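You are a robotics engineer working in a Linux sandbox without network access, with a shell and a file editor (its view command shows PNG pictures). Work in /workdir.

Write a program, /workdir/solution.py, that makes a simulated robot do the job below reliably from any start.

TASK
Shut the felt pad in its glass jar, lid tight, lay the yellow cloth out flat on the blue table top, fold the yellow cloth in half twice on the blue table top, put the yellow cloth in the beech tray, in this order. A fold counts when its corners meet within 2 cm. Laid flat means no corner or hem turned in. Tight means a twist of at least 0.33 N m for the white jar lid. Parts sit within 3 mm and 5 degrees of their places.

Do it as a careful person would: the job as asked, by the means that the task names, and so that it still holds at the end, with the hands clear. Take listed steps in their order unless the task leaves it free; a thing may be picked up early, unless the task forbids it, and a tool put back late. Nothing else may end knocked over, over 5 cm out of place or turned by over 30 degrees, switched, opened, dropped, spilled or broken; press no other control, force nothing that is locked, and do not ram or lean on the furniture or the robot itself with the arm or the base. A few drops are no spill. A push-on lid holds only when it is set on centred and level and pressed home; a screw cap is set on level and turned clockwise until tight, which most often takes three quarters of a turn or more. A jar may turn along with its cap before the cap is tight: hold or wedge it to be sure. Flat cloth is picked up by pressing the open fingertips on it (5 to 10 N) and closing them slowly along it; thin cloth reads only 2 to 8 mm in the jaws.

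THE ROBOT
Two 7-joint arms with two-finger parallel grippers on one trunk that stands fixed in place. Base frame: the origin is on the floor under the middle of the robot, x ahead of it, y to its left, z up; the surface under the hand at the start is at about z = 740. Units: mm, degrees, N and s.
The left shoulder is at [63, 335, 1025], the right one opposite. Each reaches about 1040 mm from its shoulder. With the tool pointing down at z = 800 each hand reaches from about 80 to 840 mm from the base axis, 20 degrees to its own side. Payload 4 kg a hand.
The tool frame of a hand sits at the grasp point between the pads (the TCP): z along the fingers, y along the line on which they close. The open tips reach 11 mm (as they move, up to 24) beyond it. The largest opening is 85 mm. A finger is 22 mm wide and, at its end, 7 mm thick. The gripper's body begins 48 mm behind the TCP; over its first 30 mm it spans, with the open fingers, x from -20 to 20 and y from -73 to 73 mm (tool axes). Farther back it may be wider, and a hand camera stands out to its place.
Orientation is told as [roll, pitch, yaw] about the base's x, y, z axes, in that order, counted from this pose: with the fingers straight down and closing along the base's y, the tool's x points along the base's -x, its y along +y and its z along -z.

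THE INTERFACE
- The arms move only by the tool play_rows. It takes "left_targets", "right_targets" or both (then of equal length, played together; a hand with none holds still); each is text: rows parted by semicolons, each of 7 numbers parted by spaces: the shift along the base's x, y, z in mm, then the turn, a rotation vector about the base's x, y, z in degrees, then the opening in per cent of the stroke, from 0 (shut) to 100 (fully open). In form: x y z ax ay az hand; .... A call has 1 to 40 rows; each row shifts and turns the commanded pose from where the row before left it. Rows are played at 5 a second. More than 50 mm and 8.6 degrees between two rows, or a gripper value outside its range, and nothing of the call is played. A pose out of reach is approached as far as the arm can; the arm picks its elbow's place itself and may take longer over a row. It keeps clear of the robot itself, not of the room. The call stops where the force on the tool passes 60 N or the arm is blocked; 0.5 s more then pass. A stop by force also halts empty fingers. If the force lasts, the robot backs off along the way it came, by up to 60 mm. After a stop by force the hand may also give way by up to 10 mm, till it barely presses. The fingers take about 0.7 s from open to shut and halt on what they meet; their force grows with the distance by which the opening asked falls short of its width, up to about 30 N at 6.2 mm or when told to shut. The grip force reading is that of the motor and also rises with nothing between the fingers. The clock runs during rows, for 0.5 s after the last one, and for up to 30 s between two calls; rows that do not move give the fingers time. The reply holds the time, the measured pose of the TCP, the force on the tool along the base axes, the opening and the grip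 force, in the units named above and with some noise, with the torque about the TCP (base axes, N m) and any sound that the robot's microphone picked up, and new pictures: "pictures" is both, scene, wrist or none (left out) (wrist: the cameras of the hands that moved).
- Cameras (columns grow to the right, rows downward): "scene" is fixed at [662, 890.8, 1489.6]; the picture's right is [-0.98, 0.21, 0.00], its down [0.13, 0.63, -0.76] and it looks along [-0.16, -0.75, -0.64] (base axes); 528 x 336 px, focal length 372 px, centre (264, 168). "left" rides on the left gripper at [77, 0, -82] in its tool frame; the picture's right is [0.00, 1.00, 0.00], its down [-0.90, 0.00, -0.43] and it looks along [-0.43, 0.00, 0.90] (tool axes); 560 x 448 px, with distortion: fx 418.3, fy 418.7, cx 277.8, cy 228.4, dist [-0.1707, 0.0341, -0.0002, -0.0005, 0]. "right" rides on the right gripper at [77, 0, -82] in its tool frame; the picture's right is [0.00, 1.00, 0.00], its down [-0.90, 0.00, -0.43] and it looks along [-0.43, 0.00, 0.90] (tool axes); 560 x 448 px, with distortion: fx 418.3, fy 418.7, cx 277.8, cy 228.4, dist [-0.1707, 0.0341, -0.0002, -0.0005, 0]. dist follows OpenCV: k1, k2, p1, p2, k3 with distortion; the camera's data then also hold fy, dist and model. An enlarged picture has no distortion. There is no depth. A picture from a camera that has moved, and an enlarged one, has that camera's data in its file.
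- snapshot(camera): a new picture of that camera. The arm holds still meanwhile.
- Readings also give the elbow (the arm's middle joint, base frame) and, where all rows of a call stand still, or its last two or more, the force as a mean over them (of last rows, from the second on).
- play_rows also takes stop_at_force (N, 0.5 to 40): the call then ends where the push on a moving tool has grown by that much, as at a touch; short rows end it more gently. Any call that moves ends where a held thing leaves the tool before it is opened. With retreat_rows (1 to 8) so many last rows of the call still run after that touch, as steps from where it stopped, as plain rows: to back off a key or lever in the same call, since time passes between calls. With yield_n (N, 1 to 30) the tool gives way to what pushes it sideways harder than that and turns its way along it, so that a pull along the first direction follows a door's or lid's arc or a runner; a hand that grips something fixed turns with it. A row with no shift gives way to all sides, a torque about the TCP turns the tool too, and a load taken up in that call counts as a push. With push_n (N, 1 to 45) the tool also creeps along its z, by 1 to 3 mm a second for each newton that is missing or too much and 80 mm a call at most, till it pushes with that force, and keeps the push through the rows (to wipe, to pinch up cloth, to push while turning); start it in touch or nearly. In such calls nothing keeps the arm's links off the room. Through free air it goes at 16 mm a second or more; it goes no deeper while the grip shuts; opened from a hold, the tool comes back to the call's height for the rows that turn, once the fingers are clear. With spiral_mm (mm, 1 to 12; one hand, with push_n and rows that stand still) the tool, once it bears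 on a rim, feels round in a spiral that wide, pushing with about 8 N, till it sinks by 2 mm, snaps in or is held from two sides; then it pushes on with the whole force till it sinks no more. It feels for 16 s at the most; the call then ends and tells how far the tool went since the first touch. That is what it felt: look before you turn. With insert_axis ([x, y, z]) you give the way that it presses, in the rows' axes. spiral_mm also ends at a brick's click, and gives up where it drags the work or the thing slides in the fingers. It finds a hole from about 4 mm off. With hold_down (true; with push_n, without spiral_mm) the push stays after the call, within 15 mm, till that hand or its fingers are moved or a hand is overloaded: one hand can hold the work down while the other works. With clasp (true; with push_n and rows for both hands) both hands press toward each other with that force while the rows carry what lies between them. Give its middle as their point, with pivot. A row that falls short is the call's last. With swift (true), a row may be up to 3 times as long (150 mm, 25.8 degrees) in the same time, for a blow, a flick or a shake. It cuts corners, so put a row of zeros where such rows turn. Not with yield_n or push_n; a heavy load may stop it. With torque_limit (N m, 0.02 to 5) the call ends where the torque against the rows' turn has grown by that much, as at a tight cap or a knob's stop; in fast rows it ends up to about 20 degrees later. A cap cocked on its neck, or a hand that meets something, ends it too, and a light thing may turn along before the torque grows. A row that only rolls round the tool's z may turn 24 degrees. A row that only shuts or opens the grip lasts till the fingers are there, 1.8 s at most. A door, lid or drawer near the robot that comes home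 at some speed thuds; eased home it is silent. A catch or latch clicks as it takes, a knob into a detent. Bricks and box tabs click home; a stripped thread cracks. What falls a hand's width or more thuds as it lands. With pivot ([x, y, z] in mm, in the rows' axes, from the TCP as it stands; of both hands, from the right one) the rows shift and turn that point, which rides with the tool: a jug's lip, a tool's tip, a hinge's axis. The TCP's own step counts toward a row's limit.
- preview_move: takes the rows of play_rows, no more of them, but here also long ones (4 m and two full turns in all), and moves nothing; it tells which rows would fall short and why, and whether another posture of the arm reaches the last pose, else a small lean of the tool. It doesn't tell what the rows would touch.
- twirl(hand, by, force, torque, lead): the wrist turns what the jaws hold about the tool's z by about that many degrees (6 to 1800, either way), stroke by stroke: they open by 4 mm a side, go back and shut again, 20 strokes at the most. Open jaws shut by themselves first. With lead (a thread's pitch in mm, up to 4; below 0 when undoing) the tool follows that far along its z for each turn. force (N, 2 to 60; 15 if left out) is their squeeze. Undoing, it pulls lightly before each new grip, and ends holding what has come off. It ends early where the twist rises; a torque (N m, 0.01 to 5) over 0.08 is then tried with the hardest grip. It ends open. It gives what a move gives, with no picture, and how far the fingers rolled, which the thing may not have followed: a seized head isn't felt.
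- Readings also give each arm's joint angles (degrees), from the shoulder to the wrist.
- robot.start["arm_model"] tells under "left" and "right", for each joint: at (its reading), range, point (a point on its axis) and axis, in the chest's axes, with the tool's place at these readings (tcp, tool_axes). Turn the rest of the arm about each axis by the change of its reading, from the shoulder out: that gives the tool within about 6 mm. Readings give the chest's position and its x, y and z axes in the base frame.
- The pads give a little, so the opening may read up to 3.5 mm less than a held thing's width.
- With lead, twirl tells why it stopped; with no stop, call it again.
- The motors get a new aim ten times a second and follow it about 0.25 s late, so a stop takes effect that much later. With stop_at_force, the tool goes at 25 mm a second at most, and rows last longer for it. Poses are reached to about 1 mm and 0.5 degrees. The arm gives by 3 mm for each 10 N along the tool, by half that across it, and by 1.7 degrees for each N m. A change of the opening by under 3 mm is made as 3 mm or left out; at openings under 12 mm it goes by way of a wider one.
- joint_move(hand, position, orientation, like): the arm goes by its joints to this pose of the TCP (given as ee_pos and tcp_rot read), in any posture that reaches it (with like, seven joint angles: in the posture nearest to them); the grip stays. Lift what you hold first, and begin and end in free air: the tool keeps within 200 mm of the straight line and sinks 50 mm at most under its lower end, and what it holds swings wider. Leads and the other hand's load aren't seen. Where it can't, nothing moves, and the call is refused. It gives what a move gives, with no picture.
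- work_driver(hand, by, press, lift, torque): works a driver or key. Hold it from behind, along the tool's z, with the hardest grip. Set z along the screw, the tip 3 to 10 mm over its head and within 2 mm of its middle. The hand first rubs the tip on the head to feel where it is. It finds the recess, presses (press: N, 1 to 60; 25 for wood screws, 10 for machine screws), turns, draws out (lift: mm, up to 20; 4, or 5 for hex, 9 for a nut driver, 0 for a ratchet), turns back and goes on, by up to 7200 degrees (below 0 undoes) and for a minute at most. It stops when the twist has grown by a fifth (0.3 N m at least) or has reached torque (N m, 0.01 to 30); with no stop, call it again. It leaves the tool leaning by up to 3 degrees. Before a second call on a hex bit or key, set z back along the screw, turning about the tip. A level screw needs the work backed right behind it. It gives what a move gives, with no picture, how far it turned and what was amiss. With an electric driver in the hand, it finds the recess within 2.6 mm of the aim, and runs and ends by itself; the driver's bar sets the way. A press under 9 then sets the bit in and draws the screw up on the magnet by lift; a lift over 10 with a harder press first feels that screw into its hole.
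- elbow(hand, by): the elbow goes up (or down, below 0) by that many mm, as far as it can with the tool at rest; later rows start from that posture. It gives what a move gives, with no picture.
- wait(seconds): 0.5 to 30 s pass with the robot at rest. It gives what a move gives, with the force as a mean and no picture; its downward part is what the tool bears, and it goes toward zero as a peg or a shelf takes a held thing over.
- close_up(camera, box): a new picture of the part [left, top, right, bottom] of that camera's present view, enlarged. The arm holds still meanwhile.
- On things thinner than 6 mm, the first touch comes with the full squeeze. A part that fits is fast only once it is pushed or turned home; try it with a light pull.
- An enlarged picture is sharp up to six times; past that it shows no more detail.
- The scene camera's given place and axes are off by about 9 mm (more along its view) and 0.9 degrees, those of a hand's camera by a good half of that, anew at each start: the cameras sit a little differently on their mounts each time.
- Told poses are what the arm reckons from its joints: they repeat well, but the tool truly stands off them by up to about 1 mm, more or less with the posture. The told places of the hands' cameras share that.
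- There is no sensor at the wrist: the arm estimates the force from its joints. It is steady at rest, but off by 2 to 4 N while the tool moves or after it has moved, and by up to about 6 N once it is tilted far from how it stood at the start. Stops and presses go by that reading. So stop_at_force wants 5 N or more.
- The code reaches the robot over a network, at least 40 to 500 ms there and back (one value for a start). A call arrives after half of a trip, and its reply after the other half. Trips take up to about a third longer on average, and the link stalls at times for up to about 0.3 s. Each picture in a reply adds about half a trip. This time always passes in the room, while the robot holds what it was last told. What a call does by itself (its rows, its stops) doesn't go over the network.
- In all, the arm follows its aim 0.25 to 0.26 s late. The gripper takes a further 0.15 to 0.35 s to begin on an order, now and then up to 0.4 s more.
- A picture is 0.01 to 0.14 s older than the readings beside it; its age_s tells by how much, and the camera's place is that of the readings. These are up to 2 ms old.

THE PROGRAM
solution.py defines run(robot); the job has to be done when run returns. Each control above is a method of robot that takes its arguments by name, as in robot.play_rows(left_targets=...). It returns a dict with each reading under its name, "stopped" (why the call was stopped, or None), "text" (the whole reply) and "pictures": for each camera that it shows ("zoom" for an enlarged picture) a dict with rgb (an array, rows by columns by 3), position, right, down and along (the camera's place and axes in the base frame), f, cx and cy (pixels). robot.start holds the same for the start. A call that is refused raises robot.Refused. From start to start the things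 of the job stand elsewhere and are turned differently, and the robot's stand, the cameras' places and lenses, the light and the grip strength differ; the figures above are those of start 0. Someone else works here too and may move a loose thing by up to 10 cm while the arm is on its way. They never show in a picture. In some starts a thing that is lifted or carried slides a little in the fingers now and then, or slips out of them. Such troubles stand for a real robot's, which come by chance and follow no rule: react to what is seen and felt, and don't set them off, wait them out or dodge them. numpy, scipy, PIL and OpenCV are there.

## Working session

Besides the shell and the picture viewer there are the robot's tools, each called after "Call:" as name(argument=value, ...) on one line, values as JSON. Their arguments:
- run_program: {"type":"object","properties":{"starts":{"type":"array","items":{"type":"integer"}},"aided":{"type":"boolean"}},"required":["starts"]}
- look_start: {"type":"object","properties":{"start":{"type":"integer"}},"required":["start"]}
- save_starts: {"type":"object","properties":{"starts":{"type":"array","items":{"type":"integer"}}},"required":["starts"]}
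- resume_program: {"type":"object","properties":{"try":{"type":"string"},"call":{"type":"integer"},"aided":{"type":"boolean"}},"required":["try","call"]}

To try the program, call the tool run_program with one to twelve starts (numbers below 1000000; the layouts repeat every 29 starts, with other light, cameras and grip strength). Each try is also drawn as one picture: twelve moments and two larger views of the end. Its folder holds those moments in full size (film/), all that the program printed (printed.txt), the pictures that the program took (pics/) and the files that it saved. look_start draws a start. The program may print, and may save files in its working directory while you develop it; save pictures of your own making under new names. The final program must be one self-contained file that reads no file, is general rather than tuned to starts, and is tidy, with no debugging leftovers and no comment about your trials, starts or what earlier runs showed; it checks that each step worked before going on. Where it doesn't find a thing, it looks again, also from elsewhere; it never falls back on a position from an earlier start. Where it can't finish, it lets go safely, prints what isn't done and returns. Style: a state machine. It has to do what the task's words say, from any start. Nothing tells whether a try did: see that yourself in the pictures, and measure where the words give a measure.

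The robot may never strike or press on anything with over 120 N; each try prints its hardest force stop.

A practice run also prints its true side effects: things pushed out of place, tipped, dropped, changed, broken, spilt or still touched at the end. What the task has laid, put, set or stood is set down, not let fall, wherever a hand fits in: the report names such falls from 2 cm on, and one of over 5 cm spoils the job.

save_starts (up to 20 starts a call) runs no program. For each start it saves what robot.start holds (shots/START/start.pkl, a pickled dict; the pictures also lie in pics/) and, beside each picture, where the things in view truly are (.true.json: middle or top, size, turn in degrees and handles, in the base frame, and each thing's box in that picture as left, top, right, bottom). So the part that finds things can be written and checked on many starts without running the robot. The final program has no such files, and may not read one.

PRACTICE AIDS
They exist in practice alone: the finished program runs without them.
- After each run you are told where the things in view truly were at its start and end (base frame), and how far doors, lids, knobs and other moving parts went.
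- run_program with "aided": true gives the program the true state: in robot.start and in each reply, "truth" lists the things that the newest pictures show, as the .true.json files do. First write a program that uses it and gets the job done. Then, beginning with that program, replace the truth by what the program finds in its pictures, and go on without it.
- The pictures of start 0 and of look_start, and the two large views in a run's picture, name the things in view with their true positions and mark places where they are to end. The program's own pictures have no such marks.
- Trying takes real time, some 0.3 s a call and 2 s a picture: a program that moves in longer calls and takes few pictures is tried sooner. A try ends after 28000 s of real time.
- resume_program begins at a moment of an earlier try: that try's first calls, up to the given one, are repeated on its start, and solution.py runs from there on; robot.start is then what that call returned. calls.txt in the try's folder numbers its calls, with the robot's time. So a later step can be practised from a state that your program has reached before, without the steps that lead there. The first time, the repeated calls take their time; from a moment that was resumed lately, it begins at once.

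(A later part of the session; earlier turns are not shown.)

```bash
cd /workdir && python tools/f4.py 05 06[0-7] 2>&1 | grep -v "now half\|PRINT\|END\|now shut" | cut -c1-150 | head -230
```

```text
050_start3
    LOOK share 0.506 sides [354. 186. 359. 187.] miss 7  W-U1 [ 1 -5 -2] W-U2 [ 3 -3 -2] lenU 358 W+-2
  PLAN fold True span 165->0.0 cost 158 turn 23 way 22 edge [-152    0] l[-165   14] cl-0 tilt8 r[-166 -150] cl-0 tilt24
    now pinched l 3.2/25 r 50.1/0                        W-U1 [ 1 -4 -2] W-U2 [ 4 -3 -2] lenU 352 W+-1
    now tent l 2.3/25 r 60.1/0                           W-U1 [ 0 -2 -2] W-U2 [ 3 -3 -2] lenU 342 W+1
    now hung l 2.0/25 r 2.0/25                           W-U1 [111  68 -63] W-U2 [188  63 -63] lenU 15 W+56
    now grazed l 2.0/25 r 2.0/25                         W-U1 [ 89 117  12] W-U2 [176 107   0] lenU 46 W+49
    now glide l 2.0/25 r 2.0/25                          W-U1 [102  83  14] W-U2 [166 128   0] lenU 53 W+-18
    now landed l 2.0/25 r 2.0/25                         W-U1 [111  86  14] W-U2 [169 129   0] lenU 43 W+-7
    now opened l 24.1/0 r 24.1/0                         W-U1 [112  84  13] W-U2 [169 129   0] lenU 44 W+-10
051_start3
    LOOK share 0.506 sides [354. 187. 359. 187.] miss 7  W-U1 [ 1 -5 -2] W-U2 [ 3 -3 -2] lenU 358 W+-2
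  PLAN fold True span 165->0.0 cost 158 turn 23 way 22 edge [-152    0] l[-165   13] cl-0 tilt8 r[-165 -151] cl-0 tilt24
    now pinched l 6.4/9 r 50.1/0                         W-U1 [ 1 -5 -2] W-U2 [ 3 -3 -2] lenU 356 W+-2
    now raised l 2.3/25 r 80.0/0                         W-U1 [ 1 -5 -2] W-U2 [ 1 -7 -3] lenU 303 W+2
    now tent l 2.3/25 r 80.0/0                           W-U1 [ 1 -5 -2] W-U2 [ 1 -7 -3] lenU 303 W+2
    now hung l 2.3/25 r 4.0/25                           W-U1 [ 7  0 -1] W-U2 [ 10   9 -42] U2-U1 [  9 -32   6] z 824 max 47
052_start3
    LOOK share 0.506 sides [354. 186. 359. 187.] miss 7  W-U1 [ 1 -5 -2] W-U2 [ 3 -3 -2] lenU 358 W+-2
  PLAN fold True span 111->0.0 cost 153 turn 0 way 0 edge [-163    0] l[-165  -96] cl-0 tilt40 r[-165   14] cl-0 tilt16
    now pinched l 50.4/0 r 5.6/18                        W-U1 [ 1 -6 -2] W-U2 [ 3 -3 -2] lenU 356 W+-3
    now raised l 80.3/0 r 2.3/24                         W-U1 [ 0 -5 -2] W-U2 [ 3 -3 -2] lenU 340 W+-2
    now tent l 80.3/0 r 2.3/25                           W-U1 [ 0 -5 -2] W-U2 [ 3 -3 -2] lenU 340 W+-2
    now hung l 3.2/24 r 2.3/25                           W-U1 [  4 -10   0] W-U2 [-13  -5 -35] U2-U1 [ 17 -15   1] z 812 max 40
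    now grazed l 3.2/25 r 2.3/25                         W-U1 [-3 -5  0] W-U2 [-31  27   1] U2-U1 [20  3 -2] z 743 max 41
    now glide l 3.2/25 r 2.3/24                          W-U1 [-2 -5 -1] W-U2 [-19  38   1] U2-U1 [25 -8 -3] z 744 max 42
    now landed l 3.2/25 r 2.3/25                         W-U1 [ 1 -2 -2] W-U2 [-20  38   1] U2-U1 [28 -6 -3] z 744 max 43
    now opened l 24.1/0 r 24.1/0                         W-U1 [ 2 -1 -2] W-U2 [-19  39   1] U2-U1 [29 -7 -3] z 744 max 43
053_start3
    LOOK share 0.506 sides [354. 186. 359. 187.] miss 7  W-U1 [ 1 -5 -2] W-U2 [ 3 -3 -2] lenU 358 W+-2
  PLAN fold True span 171->0.0 cost 158 turn 23 way 22 edge [-152    0] l[-165   14] cl-0 tilt8 r[-166 -156] cl-0 tilt24
    now on l 50.4/0 r 50.1/1                             W-U1 [ 1 -5 -2] W-U2 [ 3 -3 -2] lenU 358 W+-2
    now peeled l 50.4/0 r 50.4/1                         W-U1 [ 2 -5 -2] W-U2 [ 3 -4 -2] lenU 350 W+-1
    now pressed l 50.8/1 r 50.4/1                        W-U1 [ 2 -5 -2] W-U2 [ 4 -3 -2] lenU 354 W+-2
    now hung l 2.9/25 r 2.3/25                           W-U1 [ 99  62 -62] W-U2 [ 95  68 -60] U2-U1 [ 11 -20  -2] z 803 max 134
    now grazed l 2.9/25 r 2.3/24                         W-U1 [ 84 119   8] W-U2 [ 76 111   0] lenU 38 W+6
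    now glide l 2.9/25 r 2.3/25                          W-U1 [104  91  12] W-U2 [98 93  0] U2-U1 [ 15 -15   0] z 741 max 139
    now landed l 2.9/25 r 2.3/24                         W-U1 [104  94  11] W-U2 [100  90   0] U2-U1 [ 13 -10  -1] z 742 max 141
    now opened l 24.1/0 r 23.7/0                         W-U1 [104  94  11] W-U2 [100  89   0] U2-U1 [13 -9 -1] z 742 max 141
054_start3
055_start3
    LOOK share 0.506 sides [354. 187. 359. 187.] miss 7  W-U1 [ 1 -5 -2] W-U2 [ 3 -3 -2] lenU 358 W+-2
  PLAN fold True span 168->0.0 cost 154 turn 23 way 22 edge [-152    0] l[-165   13] cl-0 tilt8 r[-165 -154] cl-0 tilt24
    now pressed l 81.6/2 r 81.2/2                        W-U1 [ 2 -5 -2] W-U2 [ 3 -3 -2] lenU 358 W+-2
    now hung l 2.0/25 r 4.4/24                           W-U1 [ 18  12 -18] W-U2 [-3 11 -2] U2-U1 [ 21 -23 -15] z 826 max 35
    now grazed l 2.0/24 r 4.4/25                         W-U1 [ 11  24 -11] W-U2 [-2  7  1] U2-U1 [ 10   3 -11] z 752 max 29
    now glide l 2.0/25 r 4.4/25                          W-U1 [10 27  4] W-U2 [1 6 3] U2-U1 [ 6  7 -2] z 743 max 29
    now landed l 2.0/25 r 4.4/25                         W-U1 [ 8 38  4] W-U2 [0 6 4] U2-U1 [ 2 20 -3] z 744 max 39
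    now opened l 23.7/0 r 24.4/0                         W-U1 [10 38  5] W-U2 [1 6 4] U2-U1 [ 3 20 -1] z 742 max 40
056_start3
    LOOK share 0.506 sides [354. 187. 359. 187.] miss 7  W-U1 [ 1 -5 -2] W-U2 [ 3 -3 -2] lenU 358 W+-2
  PLAN fold True span 168->0.0 cost 154 turn 23 way 22 edge [-152    0] l[-165   13] cl-0 tilt8 r[-165 -154] cl-0 tilt24
    now pressed l 82.0/3 r 81.2/2                        W-U1 [ 1 -5 -2] W-U2 [ 3 -3 -2] lenU 358 W+-2
    now light l 12.0/2 r 8.8/8                           W-U1 [ 6  5 -1] W-U2 [ 2 -4 -2] lenU 262 W+9
    now hung l 4.4/24 r 6.8/0                            W-U1 [ 11 -14  -6] W-U2 [  5  35 -13] U2-U1 [ 38 -62  -5] z 759 max 73
    now grazed l 4.0/25 r 6.8/0                          W-U1 [ 19 -20   0] W-U2 [17 49  0] U2-U1 [ 52 -81   0] z 741 max 96
    now glide l 4.0/25 r 6.8/0                           W-U1 [ 23 -15   6] W-U2 [32 24 17] U2-U1 [ 23 -58  -3] z 744 max 66
    now landed l 4.4/25 r 6.8/0                          W-U1 [15 -9 12] W-U2 [35 23 13] U2-U1 [ 14 -50   0] z 741 max 57
    now opened l 24.1/0 r 24.1/0                         W-U1 [ 17 -11   8] W-U2 [34 25 13] U2-U1 [ 17 -52   0] z 741 max 59
057_start3
058_start3
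    LOOK share 0.506 sides [354. 186. 359. 187.] miss 7  W-U1 [ 1 -5 -2] W-U2 [ 3 -3 -2] lenU 358 W+-2
  PLAN fold True span 165->0.0 cost 151 turn 23 way 22 edge [-152    0] l[-165   14] cl-0 tilt8 r[-166 -150] cl-0 tilt24
    now pressed l 50.8/1 r 50.8/1                        W-U1 [ 1 -5 -2] W-U2 [ 3 -4 -2] lenU 357 W+-1
    now raised l 1.6/25 r 2.3/25                         W-U1 [12 13  0] W-U2 [ 5 -6 -2] lenU 298 W+19
    now pressed l 56.8/1 r 57.2/1                        W-U1 [12 16  1] W-U2 [ 5 -7 -2] lenU 296 W+23
    now opened l 50.8/1 r 50.1/0                         W-U1 [13 19  1] W-U2 [ 11 -16  -2] lenU 293 W+35
    LOOK share 0.459 sides [323. 188. 326. 189.] miss 29 W-U1 [12 18  1] W-U2 [ 10 -16  -2] lenU 294 W+34
  PLAN fold True span 167->0.0 cost 145 turn 18 way 22 edge [-148    3] l[-189    3] cl5 tilt0 r[-175 -162] cl5 tilt24
    now pressed l 50.8/2 r 50.8/2                        W-U1 [12 18  1] W-U2 [ 10 -16  -2] lenU 294 W+34
    now raised l 3.6/25 r 3.6/25                         W-U1 [11 18  1] W-U2 [ 12 -24  -1] lenU 248 W+42
    now pressed l 56.8/2 r 56.4/1                        W-U1 [10 18  1] W-U2 [ 11 -22  -1] lenU 252 W+40
    now hung l 3.6/24 r 5.6/24                           W-U1 [ 19   6 -21] W-U2 [  8   7 -42] U2-U1 [ 10 -22  22] z 819 max 52
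    now grazed l 3.6/25 r 5.6/24                         W-U1 [ 7 26 -2] W-U2 [-23  49 -12] U2-U1 [ 26 -38  10] z 743 max 68
    now glide l 3.6/25 r 5.6/25                          W-U1 [12 24  2] W-U2 [-9 43  0] U2-U1 [ 16 -34   0] z 741 max 58
    now landed l 4.0/25 r 5.6/24                         W-U1 [11 23  1] W-U2 [-11  40   0] U2-U1 [ 18 -36   0] z 741 max 59
    now opened l 24.1/0 r 23.7/0                         W-U1 [11 23  0] W-U2 [-11  40   0] U2-U1 [ 18 -37  -1] z 742 max 60
059_start3
    LOOK share 0.506 sides [354. 186. 359. 187.] miss 7  W-U1 [ 1 -5 -2] W-U2 [ 3 -3 -2] lenU 358 W+-2
  PLAN fold True span 167->0.0 cost 185 turn 23 way 22 edge [-152    0] l[-165   14] cl-0 tilt8 r[-166 -152] cl-0 tilt48
    now wide l 5.6/18 r 72.4/0                           W-U1 [ 3 -3 -2] W-U2 [ 3 -4 -2] lenU 340 W+1
    now wide l 2.3/9 r 71.6/0                            W-U1 [ 4  1 -2] W-U2 [ 3 -8 -2] lenU 282 W+9
    now hung l 2.3/9 r 4.0/24                            W-U1 [ 3  2 -6] W-U2 [  7  12 -20] U2-U1 [  1 -24  -4] z 813 max 28
    now grazed l 2.3/9 r 4.0/25                          W-U1 [ 3  4 -1] W-U2 [-2 25  0] U2-U1 [ -2 -13  -3] z 744 max 25
    now glide l 2.3/9 r 4.0/25                           W-U1 [ 6  5 -1] W-U2 [ 5 25  1] U2-U1 [ 0 -4 -4] z 745 max 26
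    now landed l 2.3/9 r 4.0/24                          W-U1 [5 7 0] W-U2 [ 4 22  1] U2-U1 [ 0  2 -4] z 745 max 25
    now opened l 23.7/0 r 23.7/0                         W-U1 [ 5  4 -1] W-U2 [ 4 22  1] U2-U1 [ 1 -1 -5] z 746 max 22
060_start3
061_start3
    LOOK share 0.506 sides [354. 186. 359. 187.] miss 7  W-U1 [ 1 -5 -2] W-U2 [ 3 -3 -2] lenU 358 W+-2
  PLAN fold True span 159->0.0 cost 179 turn 23 way 22 edge [-152    0] l[-165   14] cl-0 tilt8 r[-165 -144] cl-0 tilt40
    now wide l 50.4/0 r 78.8/0                           W-U1 [ 1 -5 -2] W-U2 [ 3 -3 -2] lenU 358 W+-2
    now wide l 2.3/25 r 78.4/0                           W-U1 [ 2 -3 -2] W-U2 [ 1 -2 -2] lenU 285 W+-1
    now hung l 2.0/25 r 4.4/26                           W-U1 [ 7  3 -3] W-U2 [-3 14 -9] U2-U1 [ 16 -24  -4] z 816 max 29
    now grazed l 2.0/24 r 4.4/25                         W-U1 [ 6  1 -1] W-U2 [-4 15  0] U2-U1 [ 10 -13  -3] z 744 max 17
    now glide l 2.3/24 r 4.4/25                          W-U1 [ 7  4 -1] W-U2 [ 0 15  1] U2-U1 [ 9 -5 -4] z 745 max 15
    now landed l 2.3/25 r 4.4/24                         W-U1 [6 6 0] W-U2 [ 1 11  2] U2-U1 [ 8  4 -4] z 745 max 18
    now opened l 24.1/0 r 24.4/0                         W-U1 [ 6  4 -1] W-U2 [ 0 11  2] U2-U1 [ 8  0 -4] z 745 max 14
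062_start101
    LOOK share 0.510 sides [377. 177. 378. 176.] miss 6  W-U1 [ 3 -8 -1] W-U2 [ 1 -5 -1] lenU 372 W+3
  PLAN fold True span 148->0.0 cost 142 turn -0 way 0 edge [-171    0] l[-124  -59] cl0 tilt0 r[-123 -207] cl0 tilt40
    now hung l 4.4/23 r 4.4/37                           W-U1 [ 10   6 -21] W-U2 [ 14 -10  -2] U2-U1 [-33  -6  23] z 797 max 63
    now landed l 4.4/23 r 4.8/37                         W-U1 [17 22 -3] W-U2 [6 5 0] U2-U1 [-28 -21  -3] z 744 max 62
    LOOK share 0.274 sides [187. 176. 204. 174.] miss 28 W-U1 [17 22 -3] W-U2 [ 5  3 -1] U2-U1 [-25 -15  -2] z 744 max 56
  STOW 8 (['right'], 11, 'turn', 6)
    now opened l 84.9/0 r 34.5/1                         W-U1 [17  2 21] W-U2 [ 7 32 -3] U2-U1 [-23 -48 -11] z 761 max 72
    LOOK share 0.284 sides [193. 198. 203. 177.] miss 33 W-U1 [17  2 20] W-U2 [ 7 32 -3] U2-U1 [-23 -47 -11] z 761 max 70
062_start102
    LOOK share 0.510 sides [362. 188. 359. 186.] miss 7  W-U1 [-19  -9   0] W-U2 [-35  -2   0] lenU 336 W+16
  PLAN fold True span 159->0.0 cost 194 turn 21 way 22 edge [-194  -69] l[-90 -31] cl2 tilt0 r[ -85 -189] cl2 tilt40
    now hung l 3.2/18 r 4.0/37                           W-U1 [-5 -6  8] W-U2 [-16 -12 -24] U2-U1 [11 19  8] z 812 max 31
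    now landed l 2.9/37 r 4.3/37                         W-U1 [ 2 -9  0] W-U2 [-37  -3  -3] U2-U1 [20 13 -1] z 745 max 37
    LOOK share 0.261 sides [188. 181. 192. 183.] miss 7  W-U1 [  3 -10   0] W-U2 [-37  -2  -3] U2-U1 [21 13  0] z 744 max 37
  STOW 8 (['left'], 12, 'turn', -24)
    now opened l 34.6/1 r 85.3/0                         W-U1 [-3 -3 -2] W-U2 [-35   6  -2] U2-U1 [25 -2  1] z 749 max 36
    LOOK share 0.261 sides [189. 183. 191. 180.] miss 7  W-U1 [-3 -3 -2] W-U2 [-35   6  -2] U2-U1 [25 -2  1] z 749 max 36
062_start105
    LOOK share 0.509 sides [356. 188. 358. 186.] miss 4  W-U1 [-1 -1 -4] W-U2 [  4 -11 -11] lenU 348 W+10
  PLAN fold True span 159->0.0 cost 163 turn -0 way 0 edge [-253 -118] l[-164  -42] cl0 tilt0 r[-164 -201] cl0 tilt40
    now hung l 3.2/38 r 4.1/38                           W-U1 [ 8  1 -8] W-U2 [ -2  14 -13] U2-U1 [  9 -43   2] z 788 max 45
    now landed l 3.6/38 r 4.3/37                         W-U1 [ 5  7 -7] W-U2 [2 8 0] U2-U1 [ -4 -11  -7] z 748 max 20
    LOOK share 0.248 sides [188. 176. 183. 179.] miss 4  W-U1 [ 5  6 -5] W-U2 [2 8 0] U2-U1 [ -4 -10  -5] z 746 max 18
  STOW 12 (['right'], 14, 'turn', 27)
    now opened l 85.3/0 r 34.4/1                         W-U1 [-1  5 -7] W-U2 [-4 11  1] U2-U1 [ -4  -3 -10] z 757 max 14
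    LOOK share 0.254 sides [181. 178. 191. 184.] miss 11 W-U1 [-1  5 -7] W-U2 [-4 11  1] U2-U1 [ -4  -3 -10] z 757 max 14
062_start109
062_start112
    LOOK share 0.507 sides [354. 186. 356. 189.] miss 8  W-U1 [ 3 -6  0] W-U2 [ 0 -1 -2] lenU 351 W+5
  PLAN fold True span 160->0.0 cost 180 turn 22 way 22 edge [-204    0] l[-164   15] cl0 tilt0 r[-163 -144] cl0 tilt40
    now hung l 2.7/43 r 4.6/43                           W-U1 [  6   1 -21] W-U2 [-3 -7 -4] U2-U1 [0 7 3] z 813 max 25
    now landed l 2.7/42 r 4.6/42                         W-U1 [ 0 24 -1] W-U2 [2 4 0] U2-U1 [-6  1  2] z 742 max 24
    LOOK share 0.262 sides [187. 180. 192. 189.] miss 23 W-U1 [ 1 24 -1] W-U2 [ 2  4 -1] U2-U1 [-6  1  3] z 742 max 24
  STOW 12 (['right'], 12, 'turn', -44)
    now opened l 85.1/0 r 33.8/0                         W-U1 [18 13  0] W-U2 [5 1 0] U2-U1 [-12  -3   0] z 749 max 34
    LOOK share 0.265 sides [192. 194. 180. 181.] miss 28 W-U1 [18 13  0] W-U2 [5 1 0] U2-U1 [-12  -3   0] z 749 max 34
062_start355
    LOOK share 0.524 sides [376. 178. 376. 192.] miss 37 W-U1 [-35  23   0] W-U2 [ 5 21 -1] lenU 377 W+-2
062_start87
    LOOK share 0.506 sides [375. 178. 374. 177.] miss 6  W-U1 [ 1  0 -1] W-U2 [ 0 -2 -2] lenU 373 W+2
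  PLAN fold True span 149->0.0 cost 130 turn -0 way 0 edge [-201 -120] l[-90   8] cl0 tilt0 r[ -89 -141] cl0 tilt40
    now hung l 3.5/26 r 4.4/26                           W-U1 [ 16 -16 -30] W-U2 [-1  3 -6] U2-U1 [ 18 -27 -21] z 823 max 40
    now landed l 3.5/26 r 4.8/26                         W-U1 [13 20 -3] W-U2 [ 4 12  0] U2-U1 [ 8  3 -5] z 746 max 24
    LOOK share 0.262 sides [191. 182. 196. 176.] miss 18 W-U1 [12 20 -3] W-U2 [ 4 12  0] U2-U1 [ 8  2 -5] z 746 max 24
  STOW 12 (['right'], 13, 'turn', 23)
    now opened l 85.1/0 r 34.8/1                         W-U1 [ 3 31 32] W-U2 [ 5  3 15] U2-U1 [-4 26 11] z 752 max 45
    LOOK share 0.266 sides [192. 180. 201. 175.] miss 24 W-U1 [ 3 31 32] W-U2 [ 5  3 15] U2-U1 [-4 26 11] z 752 max 45
062_start88
    LOOK share 0.502 sides [351. 189. 353. 188.] miss 8  W-U1 [ 3  1 -1] W-U2 [ 3  3 -4] lenU 353 W+2
  PLAN fold True span 160->0.0 cost 95 turn -0 way 0 edge [-167  -58] l[ -70 -144] cl0 tilt40 r[-72  16] cl0 tilt0
    now hung l 4.9/23 r 3.0/22                           W-U1 [ 10   4 -14] W-U2 [  2 -17  -6] U2-U1 [ 0 20  8] z 808 max 29
    now landed l 4.9/23 r 3.0/23                         W-U1 [10 16  2] W-U2 [ 1  4 -3] U2-U1 [ 0 -3  6] z 741 max 22
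    LOOK share 0.255 sides [186. 180. 188. 182.] miss 11 W-U1 [10 16  2] W-U2 [ 1  4 -3] U2-U1 [-1 -2  6] z 741 max 21
  STOW 12 (['right'], 11, 'turn', 0)
    now opened l 85.1/0 r 33.8/0                         W-U1 [ 8 11  2] W-U2 [ 1  4 -3] U2-U1 [ -5 -27   7] z 747 max 40
    LOOK share 0.266 sides [181. 188. 195. 186.] miss 24 W-U1 [ 8 11  2] W-U2 [ 1  4 -3] U2-U1 [ -5 -27   7] z 747 max 40
062_start92
    LOOK share 0.504 sides [376. 178. 372. 179.] miss 6  W-U1 [ 5  2 -1] W-U2 [ 2  0 -2] lenU 371 W+2
  PLAN fold True span 150->0.0 cost 164 turn 22 way 22 edge [-195   -1] l[-89   9] cl0 tilt0 r[ -88 -141] cl0 tilt40
    now hung l 3.6/22 r 5.2/22                           W-U1 [ 18  -1 -22] W-U2 [ 17  26 -27] U2-U1 [  7 -24   2] z 820 max 41
    now landed l 4.0/22 r 5.2/22                         W-U1 [ 6 19  0] W-U2 [ 8 60  0] U2-U1 [  1 -38  -1] z 742 max 61
    LOOK share 0.264 sides [192. 175. 191. 177.] miss 10 W-U1 [ 5 19  0] W-U2 [ 8 61  0] U2-U1 [  1 -39  -1] z 742 max 62
  STOW 16 (['right'], 13, 'turn', -42)
    now opened l 85.2/0 r 34.0/0                         W-U1 [15  6  0] W-U2 [39 11  1] U2-U1 [-18  -3  -2] z 749 max 41
    LOOK share 0.266 sides [186. 194. 190. 173.] miss 16 W-U1 [15  6  0] W-U2 [39 11  1] U2-U1 [-18  -3  -2] z 749 max 41
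062_start95
    LOOK share 0.505 sides [354. 187. 355. 186.] miss 5  W-U1 [-1 -5 -2] W-U2 [ 0 -3 -2] lenU 352 W+2
  PLAN fold True span 158->0.0 cost 193 turn 44 way 45 edge [-207  -78] l[-181  -48] cl1 tilt0 r[-179 -206] cl1 tilt40
    now hung l 2.1/34 r 4.4/35                           W-U1 [-9  3 -6] W-U2 [-1 -3 -3] U2-U1 [-13  16  -3] z 796 max 21
    now landed l 2.1/34 r 4.8/35                         W-U1 [-8  7  2] W-U2 [-4  1 -2] U2-U1 [-8  5  6] z 741 max 14
    LOOK share 0.253 sides [188. 178. 187. 178.] miss 2  W-U1 [-8  6  2] W-U2 [-4  0 -2] U2-U1 [-8  4  6] z 741 max 13
  STOW 12 (['right'], 12, 'turn', -23)
    now opened l 84.9/0 r 34.5/0                         W-U1 [-5  7  2] W-U2 [-6  7 -2] U2-U1 [-1  0  6] z 747 max 11
    LOOK share 0.263 sides [186. 182. 188. 186.] miss 18 W-U1 [-5  7  2] W-U2 [-6  7 -2] U2-U1 [-1  0  6] z 747 max 11
062_start97
062_start98
    LOOK share 0.495 sides [381. 163. 377. 175.] miss 11 W-U1 [13 -7  2] W-U2 [ -5   6 -15] lenU 369 W+5
  PLAN fold True span 141->0.0 cost 134 turn 4 way 0 edge [-218 -127] l[-156 -192] cl-4 tilt40 r[-146  -51] cl-4 tilt0
    now hung l 5.1/17 r 2.4/24                           W-U1 [ -9 -11  -5] W-U2 [-6 28  5] U2-U1 [-32 -31   6] z 785 max 45
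    now landed l 5.1/17 r 2.4/24                         W-U1 [ 2 -4 -1] W-U2 [-12   5   2] U2-U1 [-18  -4  -1] z 742 max 32
    LOOK share 0.254 sides [188. 184. 175. 184.] miss 15 W-U1 [ 0 -4 -1] W-U2 [-8  7  2] U2-U1 [-26  -4  -1] z 742 max 35
  STOW 4 (['right'], 13, 'turn', 14)
    now opened l 84.7/0 r 34.3/0                         W-U1 [13  6  1] W-U2 [-15  -7   1] U2-U1 [-7  8 -4] z 751 max 36
    LOOK share 0.265 sides [196. 195. 173. 188.] miss 26 W-U1 [13  6  1] W-U2 [-15  -7   1] U2-U1 [-7  8 -4] z 751 max 36
063_start92
    LOOK share 0.504 sides [376. 177. 372. 179.] miss 6  W-U1 [ 5  2 -1] W-U2 [ 2  0 -2] lenU 371 W+2
  PLAN fold True span 150->0.0 cost 164 turn 22 way 22 edge [-195   -1] l[-89   9] cl0 tilt0 r[ -88 -141] cl0 tilt40
064_start92
    LOOK share 0.504 sides [375. 177. 372. 179.] miss 6  W-U1 [ 5  2 -1] W-U2 [ 2  0 -2] lenU 371 W+2
  PLAN fold True span 150->0.0 cost 164 turn 22 way 22 edge [-195   -1] l[-89   9] cl0 tilt0 r[ -88 -141] cl0 tilt40
  Traceback (most recent call last):
  TypeError: can't multiply sequence by non-int of type 'numpy.bool'
065_start92
    LOOK share 0.504 sides [375. 177. 372. 179.] miss 6  W-U1 [ 5  2 -1] W-U2 [ 2  0 -2] lenU 371 W+2
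  PLAN fold True span 150->0.0 cost 164 turn 22 way 22 edge [-195   -1] l[-89   9] cl0 tilt0 r[ -88 -141] cl0 tilt40
  Traceback (most recent call last):
  TypeError: can't multiply sequence by non-int of type 'numpy.bool'
066_start92
    LOOK share 0.504 sides [375. 178. 372. 179.] miss 6  W-U1 [ 5  2 -1] W-U2 [ 2  0 -2] lenU 371 W+2
  PLAN fold True span 151->0.0 cost 164 turn 22 way 22 edge [-195   -1] l[-89   9] cl1 tilt0 r[ -88 -141] cl1 tilt40
    now hung l 3.6/22 r 12.4/21                          W-U1 [121  36 -55] W-U2 [ 94  41 -36] U2-U1 [ 34  -3 -18] z 796 max 144
    now landed l 4.4/22 r 2.8/22                         W-U1 [ 97 102   0] W-U2 [91 81  2] lenU 30 W+-17
    now opened l 24.0/0 r 23.6/0                         W-U1 [ 98 100   0] W-U2 [91 79  2] lenU 31 W+-18
    LOOK share 0.316 sides [196. 234. 180. 180.] miss 55 W-U1 [ 98 100   0] W-U2 [91 79  2] lenU 31 W+-18
067_start92
    LOOK share 0.504 sides [375. 177. 372. 179.] miss 6  W-U1 [ 5  2 -1] W-U2 [ 2  0 -2] lenU 371 W+2
  PLAN fold True span 150->0.0 cost 164 turn 22 way 22 edge [-195   -1] l[-89   9] cl0 tilt0 r[ -88 -141] cl0 tilt40
    now pressed l 4.0/21 r 6.8/10                        W-U1 [12 15  0] W-U2 [ 0 -1 -2] lenU 289 W+16
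    now pressed l 4.0/22 r 6.0/14                        W-U1 [12 16 -1] W-U2 [-1  0 -2] lenU 289 W+16
    now pressed l 4.0/22 r 5.6/22                        W-U1 [14 18 -1] W-U2 [-1  0 -2] lenU 290 W+18
    now hung l 4.0/22 r 5.2/22                           W-U1 [ 16  -9 -12] W-U2 [-3 14 -3] U2-U1 [ 26 -28 -11] z 794 max 40
    now landed l 4.8/21 r 5.2/22                         W-U1 [ 5 10 -1] W-U2 [ 1 12  1] U2-U1 [ 6 -5 -3] z 744 max 15
    now opened l 24.4/0 r 23.6/0                         W-U1 [ 6  9 -1] W-U2 [ 2 12  1] U2-U1 [ 6 -6 -3] z 744 max 15
    LOOK share 0.252 sides [189. 180. 189. 173.] miss 5  W-U1 [ 6  9 -1] W-U2 [ 2 12  1] U2-U1 [ 6 -6 -3] z 744 max 15
  STOW 16 (['right'], 13, 'turn', -41)
    now pressed l 85.2/0 r 13.6/22                       W-U1 [ 3 15 -3] W-U2 [ 2 11  1] U2-U1 [ 3  1 -5] z 746 max 16
    now opened l 85.2/0 r 34.4/0                         W-U1 [12 13 -2] W-U2 [2 4 2] U2-U1 [ 8  4 -5] z 752 max 18
    LOOK share 0.253 sides [190. 180. 195. 168.] miss 16 W-U1 [12 13 -2] W-U2 [2 4 2] U2-U1 [ 8  4 -5] z 752 max 18
```

```bash
cd /workdir && python tools/sum.py 062 068 | cut -c1-900
```

```text
062 87 <search 16> <pad 66> <lid 92> <tighte 137> <park 202> <flatte 221> 0.26 [133S t57 w90] >191 0.48 [282 t116 w90] 0.63 [325S t82 w0] >333x 1.00F [FOLD 351 t-1 w90] <second 424> 0.51(est 6 true 1,3) [FOLD 149 t-0 w0] <stow 484> 0.26(est 18 true max 24) [STOW right 23] <check 520> 0.27(est 24 true max 45) !The job is done.!
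062 88 <search 16> <pad 70> <lid 97> <tighte 164> <park 229> <flatte 229> 0.26 [113S t1 w90] >195 0.78 [335S t91 w90] >345 0.94 [347S t93 w0] >349x 1.00F [FOLD 324 t4 w90] <second 461> 0.50(est 8 true 3,6) [FOLD 160 t-0 w0] <stow 526> 0.26(est 11 true max 21) [STOW right 0] <check 567> 0.27(est 24 true max 40) !The job is done.!
062 92 <search 16> <pad 85> <lid 110> <tighte 179> <park 259> <flatte 276> 0.19 [115S t28 w90] >159 0.40 [174 t120 w90] 0.65 [303S t94 w0] >337x 0.98 SW3 1.00F [FOLD 347 t-1 w90] <second 539> 0.50(est 6 true 3,5) [FOLD 150 t22 w22] <stow 608> 0.26(est 10 true max 62) [STOW right -42] <check 654> 0.27(est 16 true max 41) !The job is done.!
062 95 <search 16> <pad 66> <lid 91> <tighte 140> <park 206> <flatte 226> 0.22 [146S t-112 w90] >227 0.36 [272S t2 w90] >338 0.52 [344S t85 w0] >357x 0.99F [FOLD 328 t-2 w90] <second 430> 0.51(est 5 true 4,5) [FOLD 158 t44 w45] <stow 488> 0.25(est 2 true max 13) [STOW right -23] <check 526> 0.26(est 18 true max 11) !The job is done.!
062 97 <search 15> <pad 82> <lid 109> <tighte 172> <park 252> <flatte 271> 0.26 [202S t-59 w-180] >366 0.45 [196S t43 w0] >202 0.43 [168 t4 w0] 0.63 [243S t-85 w-180] >268 0.67xxxxxxxxxxxxxxxxxxxxxxxxxxxxxxxxxxxxxxx [137 t-73 w-180] LOSTxxxx 0.36 [138S t27 w0] >258 0.63 [261 t-6 w0] 0.65 [0 t76 w0] 0.49 [258 t-59 w0] 0.46 [329S t-0 w-180] >360 0.45xxxxxxxxxxx [326S t-7 w0] !flatten: the cloth can't be laid at this span! 0.25x [0 t-59 w0] 0.37xxxxxxxxxxxxxxxxxxxxxxxxxxxxxxxxxxxxxxxxxxxxxxxxxxxx [255S t-90 w0] >278 0.79xxxxxxxxx [263 t-1 w0] 0.74xxxxxxxxxxxxxxxxxxxxxxxxxxxxxxxxxxxxxxxxxxxxxxxxxx [322S t3 w0] !flatten: stopped in row 22 (left hand): the arm was blocked !
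062 98 <search 15> <pad 65> <lid 90> <tighte 153> <park 219> <flatte 239> 0.21 [183S t-59 w-180] >295 0.50xx [344S t-22 w0] >362 0.99F [FOLD 351 t-86 w90] <second 411> 0.49(est 11 true 15,17) [FOLD 141 t4 w0] <stow 470> 0.25(est 15 true max 35) [STOW right 14] <check 512> 0.27(est 26 true max 36) !The job is done.!
062 101 <search 16> <pad 74> <lid 102> <tighte 172> <park 239> <flatte 262> 0.26 [158S t36 w-90] >329 0.38 [283 t39 w90] 0.56 [287S t-109 w90] >280 0.80 [274 t-1 w-90] 0.85 [290S t7 w90] >298 0.98 SW2 1.00F [FOLD 351 t-6 w90] <second 656> 0.51(est 6 true 5,9) [FOLD 148 t-0 w0] <stow 730> 0.27(est 28 true max 56) [STOW right 6] <check 780> 0.28(est 33 true max 70) <flatte 784> 0.29 [143S t-50 w-90] >169 0.28 [149 t18 w0] !flatten: the fingers caught no cloth! 0.26 [0 t12 w0] 0.33 [238 t-3 w90] 0.33 [302 t-23 w-90] 0.42 [250 t23 w-180] 0.72 [328S t2 w90] !flatten: the fingers caught no cloth!
062 102 <search 13> <pad 83> <lid 114> <tighte 164> <park 223> <flatte 242> 0.19 [97S t6 w0] >239 0.46 [277S t55 w-180] >302 0.99 SW2 1.00 [306S t-3 w-180] >315 1.01F [FOLD 334 t92 w90] <second 572> 0.51(est 7 true 21,35) [FOLD 159 t21 w22] <stow 648> 0.26(est 7 true max 37) [STOW left -24] <check 694> 0.26(est 7 true max 36) !The job is done.!
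062 105 <search 16> <pad 64> <lid 90> !lid: the lid did not sit level on the jar! <search 146> <pad 155> <lid 155> <tighte 212> <park 275> <flatte 294> 0.28 [214S t65 w90] >343 0.54 [273 t-53 w-90] 0.59 [275 t-76 w90] 0.89 [346S t-88 w-180] >354 0.94 SW1 0.94x [284 t-0 w-90] 0.90 SW2 0.93 [288S t-3 w90] !flatten: the fingers caught no cloth! 0.94 SW1 0.97xx [353S t-92 w90] !flatten: the fingers caught no cloth! 0.94 [347S t-91 w90] >345xxxxx 0.95 SW1 0.95 [351S t-93 w-180] >351 1.01 SW1 1.02F [294S t3 w90] >302 1.01F [FOLD 332 t-1 w90] <second 1013> 0.51(est 4 true 4,16) [FOLD 159 t-0 w0] <stow 1076> 0.25(est 4 true max 18) [STOW right 27] <check 1113> 0.25(est 11 true max 14) !The job is done.!
062 109 <search 16> <pad 80> <lid 102> <tighte 154> <park 248> <flatte 269> 0.21 [168S t-33 w-180] >363 0.30 [265S t-25 w0] !flatten: the fingers caught no cloth! 0.30 [262 t-25 w0] !flatten: the fingers caught no cloth! 0.30x [265 t-26 w0] !flatten: the fingers caught no cloth! 0.30 [0 t-71 w-180] 0.34xxxxxxxxxxxx [308S t81 w-180] >373 0.46xxx [368S t-4 w-180] >374 0.50xxx [276 t46 w0] 0.48 [264S t-1 w0] >266 0.47 [0 t4 w0] 0.28 [200S t73 w0] >223 0.34 [202 t-3 w0] 0.31 [0 t-53 w-180] 0.27 [237 t98 w0] !flatten: the fingers caught no cloth! 0.28 [234 t102 w0] !flatten: the fingers caught no cloth! 0.30xxxxxxxx [116S t13 w0] >264 0.39 [271 t-3 w0]
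062 112 <search 16> <pad 65> <lid 118> <tighte 162> <park 226> <flatte 244> 0.20 [122S t41 w90] >160 0.56 [268 t13 w-90] 0.73 [295 t2 w-180] 0.91 SW1 0.94 [338S t90 w90] !flatten: the fingers caught no cloth! 0.94 SW1 0.94 [334S t91 w90] >335 1.01F [FOLD 332 t1 w90] <second 560> 0.51(est 8 true 2,7) [FOLD 160 t22 w22] <stow 630> 0.26(est 23 true max 24) [STOW right -44] <check 673> 0.27(est 28 true max 34) !The job is done.!
068 118 <search 16> <pad 66> <lid 92> !lid: the lid did not sit level on the jar! <search 142> <pad 152> <lid 152> <tighte 205> <park 269> <flatte 289> 0.26 [188S t16 w90] >288 0.69xx [290 t-60f w90] 0.66 [260 t-17f w90] 0.69 [306S t-91W w-180] >306x 0.99 SW1 0.98 [327S t-90W w90] >320 0.94 SW2 0.96xx [356S t-91W w90] >355xxxxx !flatten: joint_move was refused: it found no way there; noth!xxx 0.97 SW2 0.98 [328S t-0W w90] >334 0.97 SW2 0.97 [349S t-3W w90] >356 0.93 SW3 0.98 [319S t84W w0] >322x 0.96 SW2 0.90 [312S t-7W w90] >329 0.94 SW2
068 119 <search 16> <pad 69> <lid 113> !lid: the lid did not sit level on the jar! <search 165> <pad 176> <lid 176> !lid: the lid did not sit level on the jar! <search 232> <pad 243> <lid 243> !lid: the lid did not sit level on the jar! <search 297> <pad 307> <lid 307> <tighte 367> <park 436> <flatte 457> 0.21 [204S t13f w90] >265 0.41 [232 t-59f w90] 0.40 [161 t49f w90] 0.52 [171 t88 w90] 0.82 [318S t89W w90] >329 0.92 SW1 1.00xx [351S t-87W w-180] >350x 0.92 SW1 0.92 [355S t-87W w90] >354 0.88 [350S t-95W w-180] >350x 0.85 [355S t-90W w90] >349 0.85 [348S t-92W w-180] >349x 1.00F [FOLD 328 t-1 w90] <second 1125> 0.50(est 5 true 4,126) [FOLD 161 t22 w22] <stow 1189> 0.25(est 9 true max 15) [STOW right -27] !stow: stopped in row 20 (right hand): the force on the tool ! 0.21(est 110 true max 14) <unfold 1248> [0 t12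 w-180] <flatte 1283>
068 120 <search 15> <pad 80> <lid 103> <tighte 159> <park 224> <flatte 245> 0.24 [125S t-10 w-180] >275 0.41 [344S t-86W w90] >373 0.46 [288 t52 w0] 0.86xxxx [293 t5 w-180] 0.92 SW2 0.90 [294 t85 w0] 0.88 [334S t-2W w-180] >334 1.01xxxxxxxxxxxx [337S t-1W w-180] >338 1.00F [FOLD 333 t-89 w90] <second 782> 0.50(est 17 true 2,16) <unfold 788> [298S t-85W w-180] >297 <flatte 854>xx 0.58 [315S t-2W w-180] >329 0.97 SW1 1.01F [FOLD 331 t-90 w90] <second 1005> 0.50(est 31 true 29,39) <unfold 1011> [295S t-88W w-180] >304 <flatte 1075> 0.98 [310S t4W w-180] >315 0.97 SW1
068 122 <search 16> <pad 72> <lid 101> <tighte 174> <park 260> <flatte 280> 0.26 [100S t3f w90] >104 0.35 [135 t-33f w90] 0.53 [207 t83 w90] 0.64 [316S t96W w90] >317 1.00 SW1 0.99F [FOLD 330 t1 w90] <second 589> 0.50(est 4 true 4,11) [FOLD 160 t-0 w0] <stow 660> 0.25(est 11 true max 21) [STOW right 14] <check 705> 0.26(est 21 true max 28) <unfold 708> [0 t-3 w-180] <flatte 752> 0.32 [303S t7W w90] >321 0.48 [261 t-56f w90] 0.62 [274 t-1 w90] 0.74 [293 t16f w90] 0.69 [273 t-0f w90] 0.64 [271 t2f w90] 0.63 [270 t-3f w90] 0.68 [0 t83 w-180]
068 126 <search 15> <pad 78> <lid 101> <tighte 145> <park 206> <flatte 225> 0.26 [206S t-59 w-180] >346 0.46 [157 t15f w-180] 0.56 [154S t-7f w-180] >198 0.60 [0 t73 w-180] 0.38 [284S t-73W w-180] >294 0.70 [343S t12W w0] >345 0.99 SW1 1.00 [353S t-4W w0] >359 0.96 SW1 0.99 [352S t-1W w0] >355 0.96 SW1 0.96 [352S t1W w0] >360 0.95 SW1 0.96 [297S t85W w0] >306 1.00 SW1 0.94 [0 t5f w-180] 0.43 [297S t-58W w-180] >371 0.95 SW1 0.94 [0 t19f w-180] 0.35 [286 t-78 w-180] LOST
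068 127 <search 15> <pad 64> <lid 88> <tighte 138> <park 210> <flatte 230> 0.21xx [183S t-59 w-180] >366 0.42xxxxxxxx [312S t-24W w0] >337 0.79xxxx [309S t2W w0] >330 0.86xxxxx [342S t2W w0] >362 0.82 [287S t-4W w0] >329 0.74 [295S t-59W w90] >314 0.84xxxx [327S t89W w0] >333 1.00 SW2 1.01F [FOLD 354 t-88 w90] <second 826> !second_fold: stopped in row 2 (right hand): the arm was bloc! !second_fold: stopped in row 2 (right hand): the arm was bloc! 0.50(est 4 true 13,20) [FOLD 147 t5 w0] <stow 936> 0.31(est 132 true max 131) <unfold 945> [0 t45 w-180] <flatte 984> 0.51 [301S t-1W w90] >325 0.51 [138 t-4f w90] 0.32 [183S t28 w0] >199
068 131 <search 13> <pad 82> <lid 110> <tighte 174> <park 244> <flatte 262> 0.19 [96S t7f w-180] >257 0.33 [231 t-20f w-180] 0.40 [224S t87W w0] >244 0.81 [304S t2W w0] >312 0.74 [271 t-6f w-180] !flatten: the fingers caught no cloth! 0.74 [286 t-7f w-180] 0.56 [257S t1W w-180] >280 0.57 [0 t73 w-180] 0.39 [232 t-65 w-180] 0.42 [265 t-12f w-180] 0.38 [223 t-44f w-180] 0.42 [286S t-29W w0] >339 0.54 [167 t-63 w-180] 0.68 [121S t-7f w-180] >132 0.52 [219 t-92f w-180]
068 132 <search 13> <pad 66> <lid 95> <tighte 153> <park 223> <flatte 243> 0.23 [149S t-33 w-180] >214 0.28 [153 t-45f w-180] 0.54 [169 t-86 w-180] 0.71 [280 t2f w-180] 0.70 [289S t-1W w0] !flatten: the fingers caught no cloth! 0.69 [294S t-2W w0] >294 0.88 [307S t2W w0] >323 0.90 SW1 0.90 [316S t4W w0] >319 0.90 SW2 0.91 [316S t0W w0] >316 0.91 SW1 1.01 [353S t3W w0] >358 1.00 SW1 1.01F [FOLD 352 t92 w90] <second 1104> 0.52(est 36 true 13,33) <unfold 1111> [308S t87W w0] >307 <flatte 1185>
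068 135 <search 16> <pad 74> <lid 104> <tighte 170> !tighten: the jar has been moved! <search 205> <tighte 216> <park 275> <flatte 297> 0.21 [144S t47f w90] >233 0.51xxxxxx [273 t44f w90] 0.61 [337S t112W w0] >355x 1.00 SW2 1.00xxxxxxxxxxxxxxxxxxxxxxxxxxxxxxxxx [312S t0W w90] >307 0.93 SW1x 0.96xxxxxxxxxxxxxxxx [326S t86W w0] >332x 0.97xx [335S t89W w90] >334 1.00 SW1x 1.01Fx [FOLD 333 t0 w90] <second 836> 0.51(est 1 true 1,3) [FOLD 156 t-0 w-180] <stow 900> 0.27(est 40 true max 38) <unfold 909> [0 t-66 w-180] <flatte 949> 0.32xx [303S t-99W w-180] >356x 0.48xxxxxxxxxxxxxxxx [151 t72f w90] 0.34 [249S t-26 w90] >313 0.54x [322S t68W w0] >319x
068 136 <search 18> <pad 76> <lid 102> <tighte 152> <park 223> <flatte 247> 0.23 [130S t61 w90] >189 0.37 [239 t-58f w90] 0.47 [158 t-111 w90] 0.66 [326S t-87W w90] >331 1.00 SW1 1.01F [FOLD 332 t2 w90] <second 560> 0.50(est 4 true 1,6)xxxxxxxx <unfold 573>xxxxxxxxxxxxxxxxxx [0 t-91 w-180] <flatte 637> 0.29xxxxxxxxxxxxxxxxxx [292S t75W w0] >361 0.41xxxxxxxxxxxxxxxxxxxxxxxxxxxxxxxxxxxxxxxxxxxxxxxxxxxxxxxxxxxxxxxx [276 t-68 w90] !flatten: stopped in row 29 (right hand): the force on the to! 0.41xxxxxxxxxxxxxxxxxxxxxxxxxxxxxxxxxxxxxxxxxxxxxxxxxxxxxxxxxxxxxxxx [254 t-68 w90] 0.77xxxxxxxx [292 t85f w90] 0.76xxxxxxxxxxxxxx [263 t10 w90] 0.65 [267 t-7f w90] 0.64 [272 t-1f w90] 0.67xxx [0 t-89 w-180]
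068 138 <search 16> <pad 80> <lid 108> <tighte 153> !tighten: joint_move was refused: it found no way there; noth! <search 213> <tighte 223> <park 278> <flatte 298> 0.21 [168S t-33f w0] >366 0.41 [270S t29W w-180] >286 0.80x [309 t1 w-180] 0.78xxxx [258S t74W w0]xxxxxx !flatten: the cloth can't be laid at this span! 0.23 [210 t4 w0] 0.46 [311S t32W w-180] >334 1.00 SW1 1.00xxxx [332 t2W w-180] !flatten: the fingers caught no cloth! 0.98 SW1 0.98xxxxxxx [323 t4W w-180] 0.96 SW1 0.97 [328S t-6W w0] >333 1.02xx [334S t-1W w-180] >338 1.00xxxx [326S t3W w-180] >337 0.91 SW2 0.91 [313 t-0 w0] 0.93 SW2
068 140 <search 16> <pad 73> !pad: the jar is not where it was! <search 104> <pad 115> <lid 143> LOST !lid: stopped in row 7 (left hand): the held thing left the t! <search 162> <pad 173> <lid 173> <tighte 235> <park 304> <flatte 326> 0.26 [178S t-13 w-180] >250 0.46 [273 t-4 w-180] 0.51 [330S t7W w0] >341 0.99 SW2 1.00F [FOLD 353 t92 w90] <second 613> 0.50(est 32 true 17,31) <unfold 620> [319S t84W w0] >325 <flatte 687> 0.99 [349S t8W w0] >351 0.93 SW2 0.95 [352S t-1W w0] >358 0.94 [357S t-0W w0] >357 0.96 [361S t0W w0] LOST >361 0.97 [298S t89W w0] >297 0.93 SW1 0.94 [323S t-1W w0] >321
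062 355 <search 16> <pad 73> <lid 124> !lid: the lid does not show where it was! <search 138> <pad 149> <lid 149> <tighte 219> <park 287> <flatte 307> 0.26 [128S t-134 w90] >132 0.57 [266 t-10 w-180] 0.79xxxxxxxx [323S t79 w0] >339x 0.94 SW1 0.95x [340S t90 w90] >351 1.00F [FOLD 353 t-2 w90] <second 612> 0.52(est 37 true 22,42) <flatte 618> 0.53xx [356S t0 w90] !flatten: stopped in row 2 (left hand): the force on the tool! 0.51xx [351S t0 w90] >356 0.52 [0 t90 w-180] 0.33x [297S t-13 w90] >331 0.41x [359S t-3 w90] >374 0.42x [359S t-2 w90] >374 0.49 [336S t57 w0] >346x 0.89xxxxx [348S t88 w90] >353 0.91 SW3x 0.95xxxxxx [318S t101 w90] >332
```

```bash
cd /workdir && ls runs/068*/my_* runs/069*/ runs/067*/ | head -40; cat tools/zz.py; cat tools/show.py | head -40
```

```text
runs/068_start119/my_475_shut_f2.png
runs/068_start119/my_484_shut_f2.png
runs/068_start119/my_489_hung_f2.png
runs/068_start120/my_338_shut_f2.png
runs/068_start120/my_349_hung_f2.png
runs/068_start120/my_442_shut_f2.png
runs/068_start120/my_453_hung_f2.png
runs/068_start122/my_231_shut_f2.png
runs/068_start122/my_240_shut_f2.png
runs/068_start122/my_245_hung_f2.png
runs/068_start127/my_380_shut_f2.png
runs/068_start127/my_394_shut_f2.png
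runs/068_start127/my_399_hung_f2.png
runs/068_start132/my_458_shut_f2.png
runs/068_start132/my_469_hung_f2.png
runs/068_start135/my_399_shut_f2.png
runs/068_start135/my_408_shut_f2.png
runs/068_start135/my_413_hung_f2.png
runs/068_start136/my_255_shut_f2.png
runs/068_start136/my_260_hung_f2.png
runs/068_start140/my_251_shut_f2.png
runs/068_start140/my_262_hung_f2.png

runs/067_start92/:
calls.txt
film
film.png
log.txt
pics
printed.txt
rec.pkl
solution.py
states.pkl

runs/069_start122/:
calls.txt
film
film.png
log.txt
pics
# zz.py run ... : enlarged top views of the folded looks, contrast raised
exec(open('/workdir/tools/v0.py').read())
def ztile(r,name,W=620,span=260,gain=4.0):
    T=Table(*r['top']); v=View(r['zoom'],r['view']['mount'],r['view']['cast']); O=Outline(r['points']); c=O.middle
    t=r['truth'].get('yellow cloth'); q=np.array(t['own_corners'])
    if O.share>0.4: span=420
    sc=span/W; uu,vv=np.meshgrid((np.arange(W)-W/2)*sc,(W/2-np.arange(W))*sc); xy=c+uu[...,None]*T.u+vv[...,None]*T.v
    im=v.sample(v.picture['rgb'],xy,TOP+5); g=im[...,:2].mean(2); m=np.median(g[W//2-40:W//2+40,W//2-40:W//2+40])
    im=np.clip(150+(g-m)/m*150*gain,0,255).astype(np.uint8); im=cv2.cvtColor(im,cv2.COLOR_GRAY2BGR)
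    px=lambda p:(int((p[:2]-c)@T.u/sc+W/2),int(W/2-(p[:2]-c)@T.v/sc))
    for p in q: cv2.circle(im,px(p),3,(0,0,255),1); cv2.putText(im,str(int(p[2]-740)),(px(p)[0]+4,px(p)[1]),0,0.4,(0,255,0),1)
    cv2.putText(im,f"{name} n{r['n']} {O.share:.3f} {r['zoom']['rgb'].shape}",(2,12),0,0.45,(255,255,0),1)
    return im
if __name__=='__main__':
    tiles=[]
    for a in sys.argv[1:]:
        for d in sorted(glob.glob(f'/workdir/runs/{a}*')):
            R=pickle.load(open(f'{d}/rec.pkl','rb'))
            tiles+=[ztile(r,d.split('start')[1]) for r in R if r['kind']=='look' and r.get('crease') is not None and 'zoom' in r and (os.environ.get('K','q')=='q')==(Outline(r['points']).share<0.4)]
    grid(tiles,int(os.environ.get('C',3)))
# show.py run[:from[:to]] ... : top views of the looks with the plans
exec(open('/workdir/tools/v0.py').read())
def tile(r,plan,name,W=int(os.environ.get('W',300))):
    T=Table(*r['top']); v=View(r['view']['picture'],r['view']['mount'],r['view']['cast'])
    sc=560/W; O=Outline(r['points']); c=T.point(T.local(O.middle)[0],0); H=int(520/sc)
    uu,vv=np.meshgrid((np.arange(W)-W/2)*sc,(H/2-np.arange(H))*sc); xy=c+uu[...,None]*T.u+vv[...,None]*T.v
    im=np.clip(v.sample(v.picture['rgb'],xy,TOP+2)*1.35,0,255).astype(np.uint8)[:,:,::-1].copy()
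    px=lambda p:(int((p[:2]-c)@T.u/sc+W/2),int(H/2-(p[:2]-c)@T.v/sc))
    t=r['truth'].get('yellow cloth')
    if t:
        for p in np.array(t['own_corners']): cv2.circle(im,px(p),5,(0,0,255) if p[2]<748 else (255,0,255),1)
    if plan:
        for s,(p,cl) in plan['holds'].items():
            cv2.line(im,px(p-cl*(GATHER+25)),px(p+cl*(25-GATHER)),(255,255,255),1); cv2.putText(im,s[0],px(p),0,0.45,(0,255,0),1)
        cv2.arrowedLine(im,px(plan['edge']),px(plan['edge']+plan['way']*50),(255,255,0),1)
    cv2.putText(im,f"{name} n{r['n']} {O.share:.2f}"+(' S' if plan and plan['span'] else '')+(' F' if plan and plan['fold'] else ''),(2,12),0,0.42,(255,255,255),1)
    return im
if __name__=='__main__':
    tiles=[]
    for a in sys.argv[1:]:
        run,*rng=a.split(':'); R=pickle.load(open(f'/workdir/runs/{run}/rec.pkl','rb'))
        L=[(r,R[i+1] if i+1<len(R) and R[i+1]['kind']=='plan' else None) for i,r in enumerate(R) if r['kind']=='look']
        L=L[int(rng[0]) if rng and rng[0] else 0:int(rng[1]) if len(rng)>1 else None]
        tiles+=[tile(r,p,run.split('start')[1]) for r,p in L]
    grid(tiles,int(os.environ.get('C',5)))
```

```bash
cd /workdir && python -c "
import cv2,numpy as np
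fs=['068_start119/my_489_hung_f2.png','068_start122/my_245_hung_f2.png','068_start135/my_413_hung_f2.png']
cv2.imwrite('out/a.png',np.hstack([cv2.imread('runs/'+f) for f in fs]))
" && python tools/zz.py 068_start119 068_start122 068_start135
```

```text
(no output)
```

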